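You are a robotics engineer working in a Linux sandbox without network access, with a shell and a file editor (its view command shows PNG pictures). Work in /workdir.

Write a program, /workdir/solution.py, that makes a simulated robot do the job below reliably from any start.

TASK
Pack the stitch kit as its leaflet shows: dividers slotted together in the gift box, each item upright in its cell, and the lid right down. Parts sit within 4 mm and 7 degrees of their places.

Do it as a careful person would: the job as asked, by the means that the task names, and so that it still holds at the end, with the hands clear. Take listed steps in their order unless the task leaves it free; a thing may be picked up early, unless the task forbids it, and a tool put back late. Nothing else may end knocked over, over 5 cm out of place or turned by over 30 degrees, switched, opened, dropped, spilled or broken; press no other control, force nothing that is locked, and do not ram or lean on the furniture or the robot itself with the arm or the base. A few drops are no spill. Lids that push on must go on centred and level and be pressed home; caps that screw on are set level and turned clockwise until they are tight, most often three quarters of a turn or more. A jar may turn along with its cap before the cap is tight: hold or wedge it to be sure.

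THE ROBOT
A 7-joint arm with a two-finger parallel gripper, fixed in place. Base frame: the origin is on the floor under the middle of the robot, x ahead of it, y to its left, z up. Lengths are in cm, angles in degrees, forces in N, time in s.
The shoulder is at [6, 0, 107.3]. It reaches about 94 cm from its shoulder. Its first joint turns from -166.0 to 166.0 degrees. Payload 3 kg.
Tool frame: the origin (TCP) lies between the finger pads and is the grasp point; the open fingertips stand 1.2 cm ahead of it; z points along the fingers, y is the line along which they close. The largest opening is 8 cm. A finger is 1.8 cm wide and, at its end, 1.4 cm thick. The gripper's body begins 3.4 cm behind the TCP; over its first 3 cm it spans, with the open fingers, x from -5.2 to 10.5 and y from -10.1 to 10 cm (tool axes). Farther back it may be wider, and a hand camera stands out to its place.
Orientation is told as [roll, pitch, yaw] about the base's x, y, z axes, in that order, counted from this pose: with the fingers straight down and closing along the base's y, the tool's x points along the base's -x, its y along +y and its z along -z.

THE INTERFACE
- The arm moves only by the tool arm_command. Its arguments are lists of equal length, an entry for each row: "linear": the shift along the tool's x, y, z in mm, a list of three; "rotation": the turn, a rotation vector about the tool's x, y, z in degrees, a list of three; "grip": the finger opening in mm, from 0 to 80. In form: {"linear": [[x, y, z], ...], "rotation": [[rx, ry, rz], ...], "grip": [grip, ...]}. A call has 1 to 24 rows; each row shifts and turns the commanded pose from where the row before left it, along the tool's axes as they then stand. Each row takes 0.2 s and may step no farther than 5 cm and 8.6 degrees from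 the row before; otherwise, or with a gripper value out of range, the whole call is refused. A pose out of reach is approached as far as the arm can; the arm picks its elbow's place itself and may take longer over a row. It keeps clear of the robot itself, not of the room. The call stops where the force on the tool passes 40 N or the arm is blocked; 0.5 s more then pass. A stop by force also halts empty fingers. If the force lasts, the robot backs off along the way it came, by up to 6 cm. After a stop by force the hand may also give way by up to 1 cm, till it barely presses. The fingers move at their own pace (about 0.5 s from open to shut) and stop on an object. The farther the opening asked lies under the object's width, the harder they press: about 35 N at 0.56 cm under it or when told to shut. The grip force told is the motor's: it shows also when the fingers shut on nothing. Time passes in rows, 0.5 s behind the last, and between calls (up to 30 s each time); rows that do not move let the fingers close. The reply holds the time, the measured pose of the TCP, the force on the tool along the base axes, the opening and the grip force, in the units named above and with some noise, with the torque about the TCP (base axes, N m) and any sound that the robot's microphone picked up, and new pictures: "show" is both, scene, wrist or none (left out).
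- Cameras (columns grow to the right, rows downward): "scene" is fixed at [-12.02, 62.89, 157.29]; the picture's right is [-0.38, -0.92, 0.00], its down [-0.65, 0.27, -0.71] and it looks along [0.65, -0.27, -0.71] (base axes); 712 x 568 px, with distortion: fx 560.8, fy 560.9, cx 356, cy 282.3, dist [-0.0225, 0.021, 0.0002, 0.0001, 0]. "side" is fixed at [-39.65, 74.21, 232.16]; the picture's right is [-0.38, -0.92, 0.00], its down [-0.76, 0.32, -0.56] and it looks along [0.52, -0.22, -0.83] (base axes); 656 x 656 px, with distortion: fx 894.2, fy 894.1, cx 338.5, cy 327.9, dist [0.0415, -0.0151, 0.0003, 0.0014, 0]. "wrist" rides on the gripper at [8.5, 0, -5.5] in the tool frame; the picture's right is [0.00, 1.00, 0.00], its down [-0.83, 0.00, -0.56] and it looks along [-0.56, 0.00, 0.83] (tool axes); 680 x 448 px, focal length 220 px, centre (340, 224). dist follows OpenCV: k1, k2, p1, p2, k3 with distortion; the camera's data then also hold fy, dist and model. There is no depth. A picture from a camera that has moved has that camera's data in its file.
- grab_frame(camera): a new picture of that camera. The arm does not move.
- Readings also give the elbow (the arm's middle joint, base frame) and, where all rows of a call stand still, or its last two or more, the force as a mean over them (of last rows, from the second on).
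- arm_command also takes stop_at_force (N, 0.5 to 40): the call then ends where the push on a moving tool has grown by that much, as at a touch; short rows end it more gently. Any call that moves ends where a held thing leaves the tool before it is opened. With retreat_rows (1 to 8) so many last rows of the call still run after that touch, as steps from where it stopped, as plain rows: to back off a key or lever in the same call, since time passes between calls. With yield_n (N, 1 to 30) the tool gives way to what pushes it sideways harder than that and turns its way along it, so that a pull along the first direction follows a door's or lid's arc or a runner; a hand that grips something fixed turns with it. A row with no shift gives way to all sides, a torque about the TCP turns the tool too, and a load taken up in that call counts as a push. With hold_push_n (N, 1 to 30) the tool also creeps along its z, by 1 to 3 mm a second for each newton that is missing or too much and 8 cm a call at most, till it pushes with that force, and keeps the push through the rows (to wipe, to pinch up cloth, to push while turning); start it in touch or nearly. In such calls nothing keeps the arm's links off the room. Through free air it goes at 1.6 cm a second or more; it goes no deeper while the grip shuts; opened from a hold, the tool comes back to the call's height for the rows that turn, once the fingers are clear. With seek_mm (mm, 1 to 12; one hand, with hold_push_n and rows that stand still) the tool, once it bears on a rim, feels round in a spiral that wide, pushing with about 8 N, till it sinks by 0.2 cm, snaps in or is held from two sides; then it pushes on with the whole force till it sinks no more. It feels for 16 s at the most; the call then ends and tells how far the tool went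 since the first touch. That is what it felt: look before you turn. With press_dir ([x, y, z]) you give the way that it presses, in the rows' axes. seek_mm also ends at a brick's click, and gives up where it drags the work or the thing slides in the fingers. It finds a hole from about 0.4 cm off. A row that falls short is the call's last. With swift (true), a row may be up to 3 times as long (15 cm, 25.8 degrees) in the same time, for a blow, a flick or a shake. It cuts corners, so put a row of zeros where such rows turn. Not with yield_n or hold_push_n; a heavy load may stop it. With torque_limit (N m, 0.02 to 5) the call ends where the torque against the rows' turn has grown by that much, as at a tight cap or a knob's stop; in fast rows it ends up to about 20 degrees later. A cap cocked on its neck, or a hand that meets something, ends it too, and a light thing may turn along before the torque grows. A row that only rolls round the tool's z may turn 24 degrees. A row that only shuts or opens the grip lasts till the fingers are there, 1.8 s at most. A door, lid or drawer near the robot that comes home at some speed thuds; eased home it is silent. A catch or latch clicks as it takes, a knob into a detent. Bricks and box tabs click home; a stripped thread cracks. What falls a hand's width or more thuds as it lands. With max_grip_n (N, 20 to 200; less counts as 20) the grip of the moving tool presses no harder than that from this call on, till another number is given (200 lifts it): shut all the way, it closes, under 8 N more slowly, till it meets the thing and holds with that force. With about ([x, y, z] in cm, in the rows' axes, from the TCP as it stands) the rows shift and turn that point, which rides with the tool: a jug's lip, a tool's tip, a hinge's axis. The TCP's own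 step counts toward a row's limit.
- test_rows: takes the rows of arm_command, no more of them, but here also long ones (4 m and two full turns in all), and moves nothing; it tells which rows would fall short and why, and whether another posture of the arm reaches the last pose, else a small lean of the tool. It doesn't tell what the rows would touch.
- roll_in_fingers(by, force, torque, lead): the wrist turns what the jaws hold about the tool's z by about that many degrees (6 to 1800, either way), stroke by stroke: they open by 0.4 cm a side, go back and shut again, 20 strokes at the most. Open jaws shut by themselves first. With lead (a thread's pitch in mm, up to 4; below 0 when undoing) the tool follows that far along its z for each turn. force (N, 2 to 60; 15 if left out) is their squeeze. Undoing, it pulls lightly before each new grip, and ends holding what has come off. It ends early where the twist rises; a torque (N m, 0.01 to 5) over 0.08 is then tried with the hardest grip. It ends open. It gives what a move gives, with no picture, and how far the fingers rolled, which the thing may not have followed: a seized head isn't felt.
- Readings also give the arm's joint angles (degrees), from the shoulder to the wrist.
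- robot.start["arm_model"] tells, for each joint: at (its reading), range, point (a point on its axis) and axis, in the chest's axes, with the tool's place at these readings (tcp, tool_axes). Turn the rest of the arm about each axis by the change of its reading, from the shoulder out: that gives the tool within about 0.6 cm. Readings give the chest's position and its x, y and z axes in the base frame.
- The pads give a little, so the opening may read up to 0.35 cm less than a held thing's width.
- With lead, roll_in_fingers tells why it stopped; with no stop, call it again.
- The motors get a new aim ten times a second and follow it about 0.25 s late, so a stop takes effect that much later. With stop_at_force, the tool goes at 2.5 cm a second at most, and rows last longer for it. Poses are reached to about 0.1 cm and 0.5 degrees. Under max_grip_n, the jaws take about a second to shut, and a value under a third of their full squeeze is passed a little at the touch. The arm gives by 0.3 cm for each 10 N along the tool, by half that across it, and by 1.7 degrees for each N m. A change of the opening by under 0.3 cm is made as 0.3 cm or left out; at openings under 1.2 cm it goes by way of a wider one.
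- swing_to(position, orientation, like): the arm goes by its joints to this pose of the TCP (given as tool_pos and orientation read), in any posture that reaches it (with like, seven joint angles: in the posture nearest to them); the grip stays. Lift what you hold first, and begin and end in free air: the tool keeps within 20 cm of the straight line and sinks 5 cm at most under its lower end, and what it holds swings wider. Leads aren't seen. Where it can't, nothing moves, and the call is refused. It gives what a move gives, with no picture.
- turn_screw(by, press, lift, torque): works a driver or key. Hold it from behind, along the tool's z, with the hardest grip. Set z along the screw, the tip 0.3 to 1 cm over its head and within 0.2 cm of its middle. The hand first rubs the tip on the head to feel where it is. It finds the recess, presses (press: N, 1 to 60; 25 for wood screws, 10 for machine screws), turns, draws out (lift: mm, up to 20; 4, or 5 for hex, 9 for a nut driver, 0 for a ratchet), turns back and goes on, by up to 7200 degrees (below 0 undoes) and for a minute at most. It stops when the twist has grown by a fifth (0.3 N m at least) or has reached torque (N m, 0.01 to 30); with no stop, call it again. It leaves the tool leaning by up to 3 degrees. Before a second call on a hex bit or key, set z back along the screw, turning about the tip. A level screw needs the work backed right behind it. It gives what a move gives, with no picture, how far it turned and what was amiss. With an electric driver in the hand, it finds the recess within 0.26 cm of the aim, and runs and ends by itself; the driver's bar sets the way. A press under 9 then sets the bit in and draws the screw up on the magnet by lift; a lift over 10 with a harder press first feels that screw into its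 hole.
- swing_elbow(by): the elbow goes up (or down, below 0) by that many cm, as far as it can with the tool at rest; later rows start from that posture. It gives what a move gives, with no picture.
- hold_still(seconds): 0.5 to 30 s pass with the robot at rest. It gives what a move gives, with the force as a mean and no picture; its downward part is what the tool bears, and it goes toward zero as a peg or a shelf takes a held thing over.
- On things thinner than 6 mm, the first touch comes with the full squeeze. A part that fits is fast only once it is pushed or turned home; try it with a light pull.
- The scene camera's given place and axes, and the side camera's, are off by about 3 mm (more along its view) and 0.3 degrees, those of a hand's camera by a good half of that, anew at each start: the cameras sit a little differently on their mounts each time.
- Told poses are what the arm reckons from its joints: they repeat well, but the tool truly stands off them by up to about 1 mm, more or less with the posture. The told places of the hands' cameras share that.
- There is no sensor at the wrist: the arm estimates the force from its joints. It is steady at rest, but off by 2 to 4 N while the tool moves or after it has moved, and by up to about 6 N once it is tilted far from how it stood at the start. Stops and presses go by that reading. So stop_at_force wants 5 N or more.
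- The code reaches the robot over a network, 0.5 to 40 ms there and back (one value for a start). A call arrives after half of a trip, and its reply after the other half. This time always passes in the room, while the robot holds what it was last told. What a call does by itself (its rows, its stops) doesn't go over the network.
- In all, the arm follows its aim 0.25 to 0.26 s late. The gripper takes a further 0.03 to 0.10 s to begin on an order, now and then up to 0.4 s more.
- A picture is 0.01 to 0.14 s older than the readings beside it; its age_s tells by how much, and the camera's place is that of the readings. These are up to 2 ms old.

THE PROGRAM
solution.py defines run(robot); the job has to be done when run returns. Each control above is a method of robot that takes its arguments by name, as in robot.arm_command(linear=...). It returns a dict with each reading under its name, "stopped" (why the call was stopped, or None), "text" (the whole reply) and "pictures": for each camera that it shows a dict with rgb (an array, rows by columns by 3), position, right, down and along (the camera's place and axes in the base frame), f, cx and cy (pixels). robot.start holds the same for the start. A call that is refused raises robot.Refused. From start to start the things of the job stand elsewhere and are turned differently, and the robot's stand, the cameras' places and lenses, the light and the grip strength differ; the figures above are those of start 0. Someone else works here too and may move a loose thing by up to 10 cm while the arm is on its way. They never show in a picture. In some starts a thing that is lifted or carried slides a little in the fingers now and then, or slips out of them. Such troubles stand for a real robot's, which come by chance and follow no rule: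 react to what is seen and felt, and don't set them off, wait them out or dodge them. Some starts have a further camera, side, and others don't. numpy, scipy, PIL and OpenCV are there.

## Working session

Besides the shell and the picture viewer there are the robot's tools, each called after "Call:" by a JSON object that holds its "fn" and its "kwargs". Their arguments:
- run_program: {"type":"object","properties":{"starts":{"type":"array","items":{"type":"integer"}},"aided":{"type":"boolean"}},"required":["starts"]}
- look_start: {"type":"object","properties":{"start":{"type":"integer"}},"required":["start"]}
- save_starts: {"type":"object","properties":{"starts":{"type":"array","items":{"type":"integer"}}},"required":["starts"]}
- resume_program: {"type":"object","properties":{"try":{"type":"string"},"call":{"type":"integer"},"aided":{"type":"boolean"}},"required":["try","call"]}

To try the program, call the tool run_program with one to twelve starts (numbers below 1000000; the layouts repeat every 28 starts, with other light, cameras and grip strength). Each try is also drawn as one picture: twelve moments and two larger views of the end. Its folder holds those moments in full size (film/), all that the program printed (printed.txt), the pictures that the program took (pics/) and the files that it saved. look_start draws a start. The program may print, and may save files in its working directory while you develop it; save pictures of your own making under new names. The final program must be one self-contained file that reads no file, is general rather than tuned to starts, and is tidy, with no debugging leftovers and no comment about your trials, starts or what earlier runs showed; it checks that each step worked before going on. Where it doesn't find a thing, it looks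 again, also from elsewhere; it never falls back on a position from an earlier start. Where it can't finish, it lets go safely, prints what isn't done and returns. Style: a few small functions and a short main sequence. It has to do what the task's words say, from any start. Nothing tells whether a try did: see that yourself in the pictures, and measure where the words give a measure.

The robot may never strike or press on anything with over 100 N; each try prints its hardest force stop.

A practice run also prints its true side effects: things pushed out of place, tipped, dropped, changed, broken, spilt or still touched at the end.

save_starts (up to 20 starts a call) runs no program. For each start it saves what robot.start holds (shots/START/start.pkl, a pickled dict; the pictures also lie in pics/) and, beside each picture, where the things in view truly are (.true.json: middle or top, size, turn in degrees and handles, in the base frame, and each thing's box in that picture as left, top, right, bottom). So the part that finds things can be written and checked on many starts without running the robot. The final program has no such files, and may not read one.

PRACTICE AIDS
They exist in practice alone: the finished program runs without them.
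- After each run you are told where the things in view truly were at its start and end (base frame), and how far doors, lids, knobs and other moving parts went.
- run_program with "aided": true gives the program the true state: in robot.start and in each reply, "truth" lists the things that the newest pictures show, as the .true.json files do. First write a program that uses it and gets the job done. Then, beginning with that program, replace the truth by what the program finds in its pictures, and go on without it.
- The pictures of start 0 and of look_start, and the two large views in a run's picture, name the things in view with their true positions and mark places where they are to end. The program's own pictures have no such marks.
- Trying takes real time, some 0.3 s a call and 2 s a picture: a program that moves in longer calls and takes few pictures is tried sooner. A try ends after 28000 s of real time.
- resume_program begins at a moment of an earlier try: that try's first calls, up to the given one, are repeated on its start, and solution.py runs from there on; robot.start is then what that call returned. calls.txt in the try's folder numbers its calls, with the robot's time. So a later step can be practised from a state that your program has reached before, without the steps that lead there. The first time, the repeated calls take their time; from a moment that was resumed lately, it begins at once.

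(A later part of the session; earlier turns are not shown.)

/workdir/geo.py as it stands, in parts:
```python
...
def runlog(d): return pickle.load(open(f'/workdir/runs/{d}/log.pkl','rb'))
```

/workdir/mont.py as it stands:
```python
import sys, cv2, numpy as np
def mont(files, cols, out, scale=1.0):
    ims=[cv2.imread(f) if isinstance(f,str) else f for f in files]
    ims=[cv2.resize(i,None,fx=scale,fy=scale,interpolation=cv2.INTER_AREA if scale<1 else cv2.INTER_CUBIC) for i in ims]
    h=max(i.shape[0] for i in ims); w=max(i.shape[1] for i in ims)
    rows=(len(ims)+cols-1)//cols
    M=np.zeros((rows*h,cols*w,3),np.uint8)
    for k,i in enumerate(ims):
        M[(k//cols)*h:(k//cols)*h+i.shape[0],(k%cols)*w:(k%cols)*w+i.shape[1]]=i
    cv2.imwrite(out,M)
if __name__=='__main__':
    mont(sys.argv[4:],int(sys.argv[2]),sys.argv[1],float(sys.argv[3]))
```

View /workdir/v/a.png

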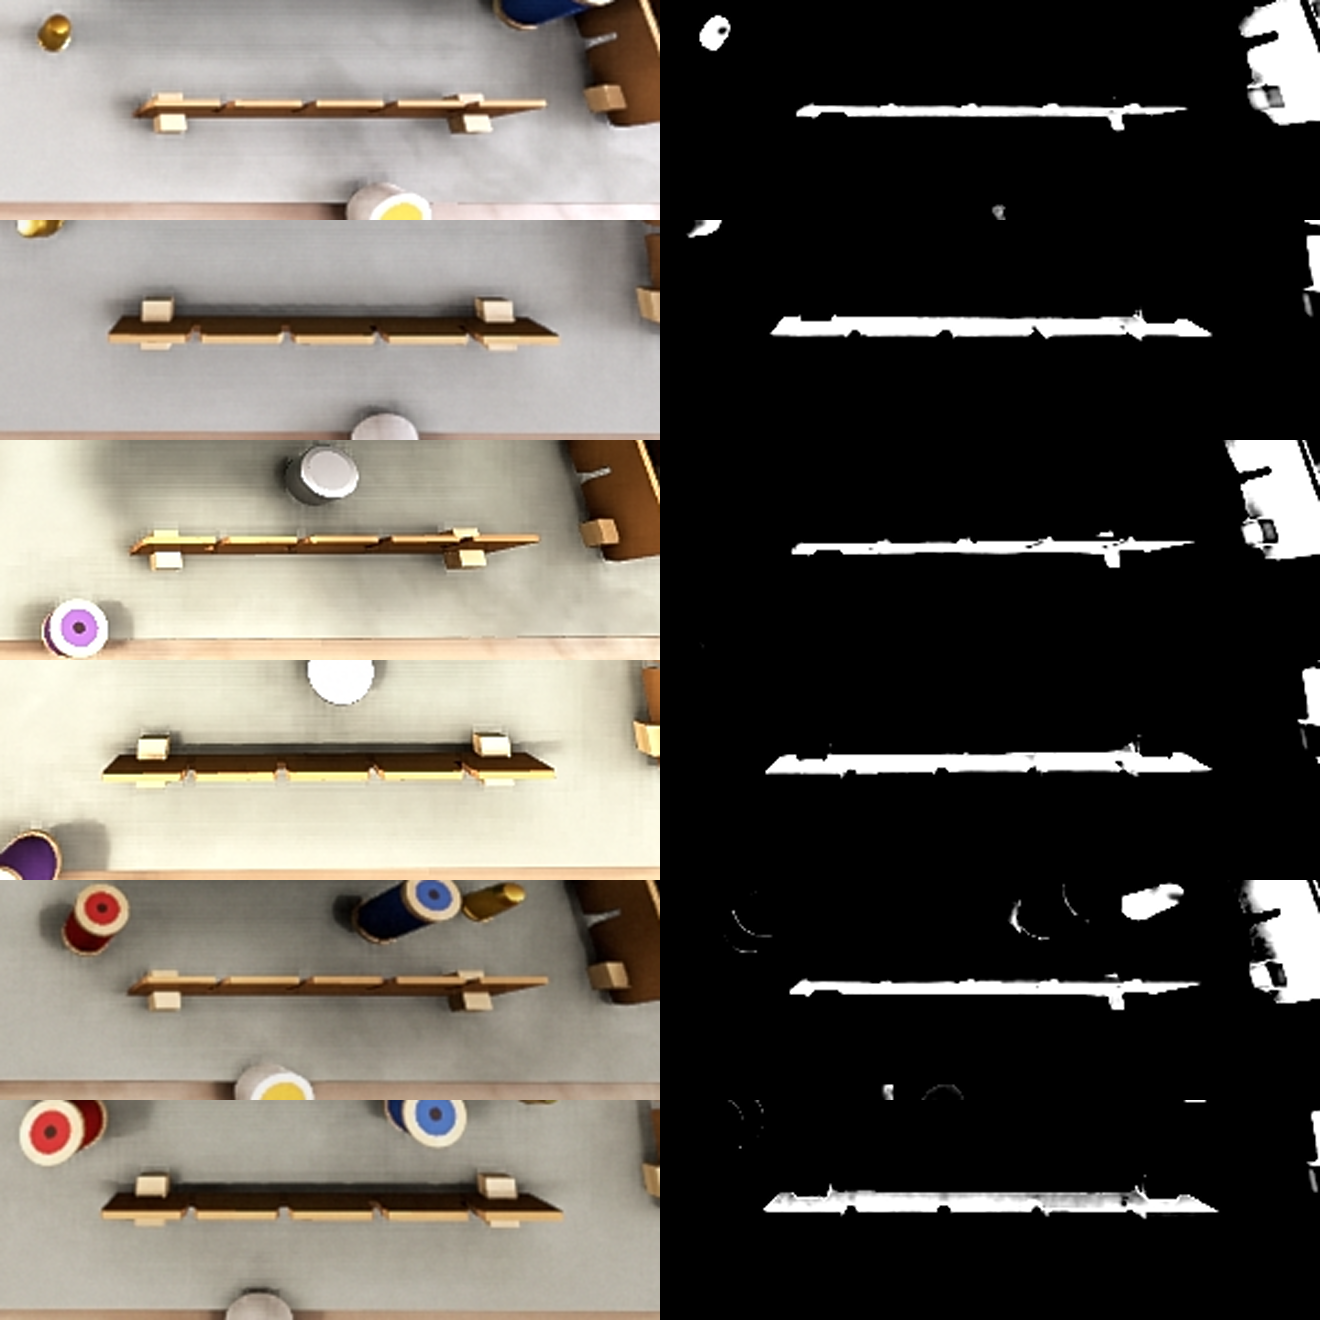

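```bash
cd /workdir; python3 - <<'E'
import geo,numpy as np
for d,rng,nm in (('009_start3',range(153,159),'tape'),('010_start4',range(73,79),'short'),('010_start7',range(44,50),'long')):
    L=geo.runlog(d)
    for i in rng:
        n,k,r=L[i]; t=[x for x in r.get('truth') or [] if nm in x['name']]
        t=min(t,key=lambda x:np.linalg.norm(np.array(x['centre'])-r['tool_pos'])) if t else None
        print(i,r['t'],len(k['linear']),r['tool_pos'],r['orientation'],r['gripper_width'],r['finger_force'],t and (t['centre'],t['yaw'],t['tilt']),[x for x in r['text'].split('\n') if 'hear' in x or 'sound' in x or 'thud' in x])
E
grep -n "held\|take" runs/010_start7/notes.txt | head -12 | cut -c1-150; python3 - <<'E'
import cv2,glob,geo
from mont import mont
def pic(d,i):
    f=sorted(glob.glob(f'runs/{d}/pics/*_wrist.png')); L=geo.runlog(d); idx=[j for j,l in enumerate(L) if 'wrist' in l[2]['pictures']]
    j=min(idx,key=lambda j:(j<i,abs(j-i))); return cv2.imread(f[idx.index(j)])[::-1,::-1].copy()
mont([pic('010_start4',77),pic('010_start4',81),pic('010_start7',254),pic('010_start7',194)],2,'v/a.png')
E
```

```text
153 330.5 10 [17.78, 66.41, 76.82] [0.2, -0.1, 75.1] 4.21 0.1 ([17.7, 66.4, 75.7], 80.0, 0) []
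154 331.8 3 [17.78, 66.41, 76.81] [0.2, -0.1, 75.1] 3.24 37.0 ([17.8, 66.4, 75.8], 80.0, 1) []
155 332.9 3 [17.77, 66.41, 80.35] [0.2, -0.1, 75.1] 3.24 36.7 ([17.7, 66.4, 79.3], 80.0, 1) []
156 335.2 14 [40.77, 50.06, 83.5] [0.5, -0.2, 56.4] 0.0 28.5 ([35.0, 54.1, 75.7], 69.0, 0) []
157 338.0 9 [27.56, 57.95, 94.26] [0.0, 20.0, 45.2] 8.0 0.0 ([35.0, 54.1, 75.7], 69.0, 0) []
158 340.2 8 [27.27, 41.15, 94.3] [0.0, 19.9, 45.2] 8.0 0.1 ([35.0, 54.1, 75.7], 69.0, 0) []
73 209.5 10 [82.17, -0.02, 77.62] [0.0, -0.1, 44.9] 1.11 0.1 ([80.3, -1.9, 76.4], 45.0, 0) []
74 210.8 3 [82.17, -0.02, 77.63] [0.0, -0.1, 44.9] 0.24 20.0 ([80.3, -1.9, 76.4], 45.0, 0) []
75 211.9 3 [82.13, -0.01, 81.15] [0.0, -0.1, 44.9] 0.24 20.5 ([80.3, -1.9, 79.7], 45.0, 3) []
76 213.4 11 [75.39, 12.97, 84.27] [-0.3, -0.1, 56.0] 0.0 14.9 ([76.6, 5.5, 75.0], 44.0, 90) []
77 217.5 15 [37.51, 40.6, 94.28] [0.0, 20.1, 44.8] 7.99 0.1 ([58.9, 32.2, 76.8], 45.0, 0) []
78 219.7 8 [36.99, 24.23, 94.25] [0.0, 20.1, 44.8] 7.99 0.1 ([58.9, 32.2, 76.8], 45.0, 0) []
44 157.2 1 [64.18, 41.82, 82.8] [-4.7, 0.5, -44.7] 1.09 0.0 ([63.7, 41.8, 76.8], -45.0, 0) []
45 158.3 3 [64.01, 41.78, 81.05] [-4.7, 0.5, -44.7] 1.09 0.0 ([63.7, 41.8, 76.8], -45.0, 0) []
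46 161.0 11 [63.88, 41.61, 77.78] [-5.1, 0.6, -44.2] 1.09 0.1 ([63.7, 41.8, 76.8], -45.0, 0) []
47 162.4 3 [63.88, 41.61, 77.79] [-5.1, 0.5, -44.2] 0.26 26.9 ([63.7, 41.8, 76.8], -44.0, 5) []
48 163.5 3 [63.81, 41.51, 81.26] [-5.1, 0.6, -44.2] 0.26 27.5 ([63.6, 41.7, 80.3], -44.0, 5) []
49 165.7 8 [63.62, 41.76, 83.24] [-0.1, -0.1, -22.9] 0.26 27.4 ([63.5, 41.9, 82.3], -23.0, 1) []
24:[13] take long divider -0.05 0.00 [ 0.   0.   1.3  0.  -0.   0. ]
27:[20] take long divider -0.02 0.00 [ 0.   0.   1.3  0.  -0.   0. ]
49:[33] take long divider -0.03 0.24 [ 0.   0.   1.3  0.  -0.   0. ]
59:[47] take long divider -0.03 0.26 [ 0.   0.   1.3  0.  -0.   0. ]
69:[61] take short divider 0.06 0.24 [ 2.6  0.   1.3  0.  -0.   0. ]
79:[75] take short divider -0.02 0.24 [ 2.6  0.   1.3  0.  -0.   0. ]
89:[89] take short divider -0.01 0.24 [ 2.6  0.   1.3  0.  -0.   0. ]
100:[103] take short divider 0.06 0.24 [ 2.6  0.   1.3  0.  -0.   0. ]
129:[126] take purple spool 0.06 2.73 [ 0.    0.    0.38  0.   24.    0.  ]
130:[128] held purple spool 0.57 [ 0.06 -0.   -0.08  0.   -0.66  0.  ] 0.58 [ 0.16 -0.   -0.17  0.02 -1.35  0.09] 
131:[129] held purple spool 0.56 [ 0.06 -0.   -0.08  0.   -0.68  0.  ] 0.57 [ 0.17 -0.01 -0.18  0.07 -1.34  0.07] 
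136:[138] take purple spool -0.05 2.67 [ 0.    0.    2.35  0.   -0.    0.  ]
```

View /workdir/v/a.png

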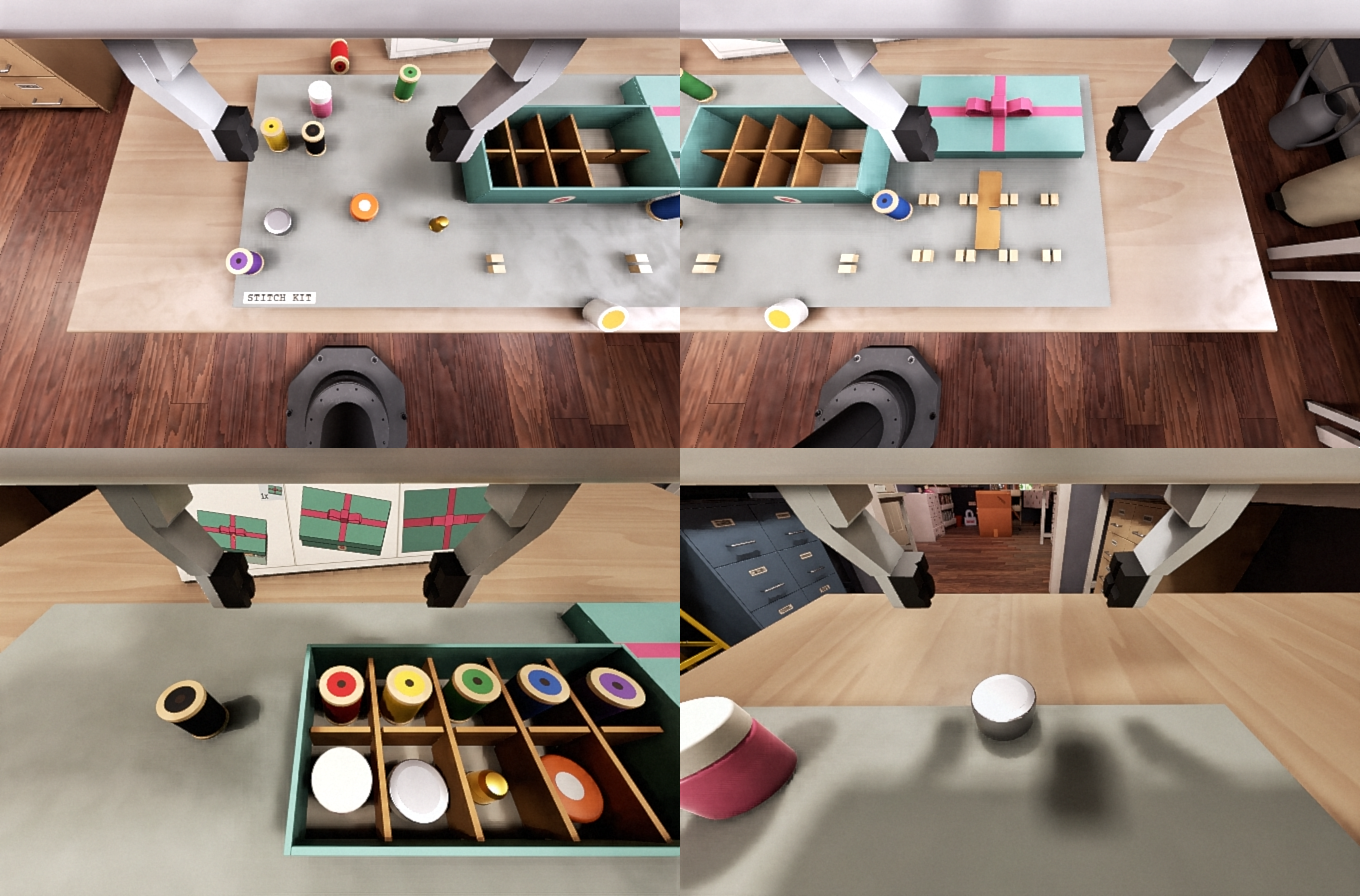

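```bash
cd /workdir; grep -h "^\[.\] box\|calibrated" runs/009*/notes.txt runs/010*/notes.txt | cut -c1-120; python3 - <<'E'
import geo,numpy as np
L=geo.runlog('010_start4')
for x in L[0][2]['truth']: print(x['name'],x.get('size'),end='; ')
print()
m=L[0][2]['arm_model']
print([ (j['range']) for j in m['joints']] if 'joints' in m else m)
for d in ('009_start2','009_start3','010_start4','010_start7','010_start8'):
    L=geo.runlog(d); print(d,[(l[2]['tool_pos'][2]) for l in L if l[2].get('stopped') and 'changed' in l[2]['stopped']])
E
```

```text
[2] calibrated 0.98 [ 0.06  0.11  0.02  0.01 -0.   -0.02]
[7] box [ 59.76  38.59  79.38   0.    -0.   -44.94] mat [-0.09 -2.14 -4.6   0.    0.    0.69] leaflet [-2.42 22.35 -5.8 
[2] calibrated 0.96 [ 0.42  0.02 -0.38 -0.07 -0.    0.09]
[7] box [ 52.6   45.55  79.36   0.     0.   -45.05] mat [-0.01 -1.63 -4.6   0.    0.    0.03] leaflet [-10.44  22.34  -5
[2] calibrated 0.98 [ 0.08 -0.1  -0.14 -0.   -0.01 -0.  ]
[7] box [ 63.35  27.77  79.37   0.     0.   -44.94] mat [-0.01 -1.61 -4.6   0.   -0.   -0.14] leaflet [ 2.49 23.09 -5.8 
[2] calibrated 0.97 [ 0.04  0.01 -0.03 -0.03  0.    0.03]
[7] box [ 56.18  42.15  79.44  -0.    -0.   -44.96] mat [-0.01 -1.65 -4.6   0.    0.    0.08] leaflet [-2.8  23.05 -5.8 
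[2] calibrated 0.98 [ 0.02  0.05 -0.19  0.02  0.   -0.01]
[7] box [ 63.34  42.09  79.35  -0.    -0.   -45.01] mat [-0.05 -1.64 -4.6   0.   -0.    0.09] leaflet [-7.12 23.98 -5.8 
[2] calibrated 0.95 [ 0.15  0.14 -0.29  0.06 -0.   -0.09]
[7] box [ 49.22  42.05  79.43   0.    -0.   -45.  ] mat [ 0.04 -1.6  -4.6   0.   -0.   -0.02] leaflet [ 1.58 22.17 -5.8 
teal gift box [21.8, 11.3, 4.6]; long divider [21.0, 0.3, 3.0]; short divider [10.5, 0.3, 3.0]; short divider [10.5, 0.3, 3.0]; short divider [10.5, 0.3, 3.0]; short divider [10.5, 0.3, 3.0]; red thread spool [2.8, 2.8, 3.8]; yellow thread spool [2.8, 2.8, 3.8]; green thread spool [2.8, 2.8, 3.8]; blue thread spool [2.8, 2.8, 3.8]; purple thread spool [2.8, 2.8, 3.8]; black thread spool [2.8, 2.8, 3.8]; pink bead pot [3.0, 3.0, 3.7]; brass thimble [1.9, 1.9, 2.2]; orange tape measure [3.5, 3.5, 1.7]; silver pin tin [3.3, 3.3, 1.7]; 
{'at': [62.38, -4.37, 1.76, 117.93, 0.17, 66.52, 64.11], 'range': [[-164.0, 164.0], [-99.0, 99.0], [-164.0, 164.0], [6.0, 174.0], [-164.0, 164.0], [-33.0, 179.0], [-209.0, 119.0]], 'point': [[6.0, 0.0, 0.0], [6.0, 0.0, 0.0], [4.88, -2.14, 31.51], [8.47, 5.27, 32.14], [25.28, 39.9, 24.35], [25.28, 39.9, 24.35], [29.12, 47.8, 13.64]], 'axis': [[0.0, 0.0, 1.0], [-0.8861, 0.4636, 0.0], [-0.0353, -0.0676, 0.9971], [-0.8998, 0.4362, -0.0023], [0.4007, 0.8244, -0.3997], [-0.8993, 0.4373, 0.0004], [-0.001, -0.0011, -1.0]], 'slides': [False, False, False, False, False, False, False], 'tcp': [29.11, 47.79, 3.64], 'tool_axes': [[-1.0, 0.0007, 0.001], [0.0007, 1.0, -0.0011], [-0.001, -0.0011, -1.0]]}
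009_start2 [78.24, 78.76, 78.76, 78.74]
009_start3 [77.97, 76.88]
010_start4 [77.92, 78.03]
010_start7 [78.05, 78.06, 77.17, 76.32, 80.63]
010_start8 [78.01, 78.1, 78.13, 78.03, 78.1]
```

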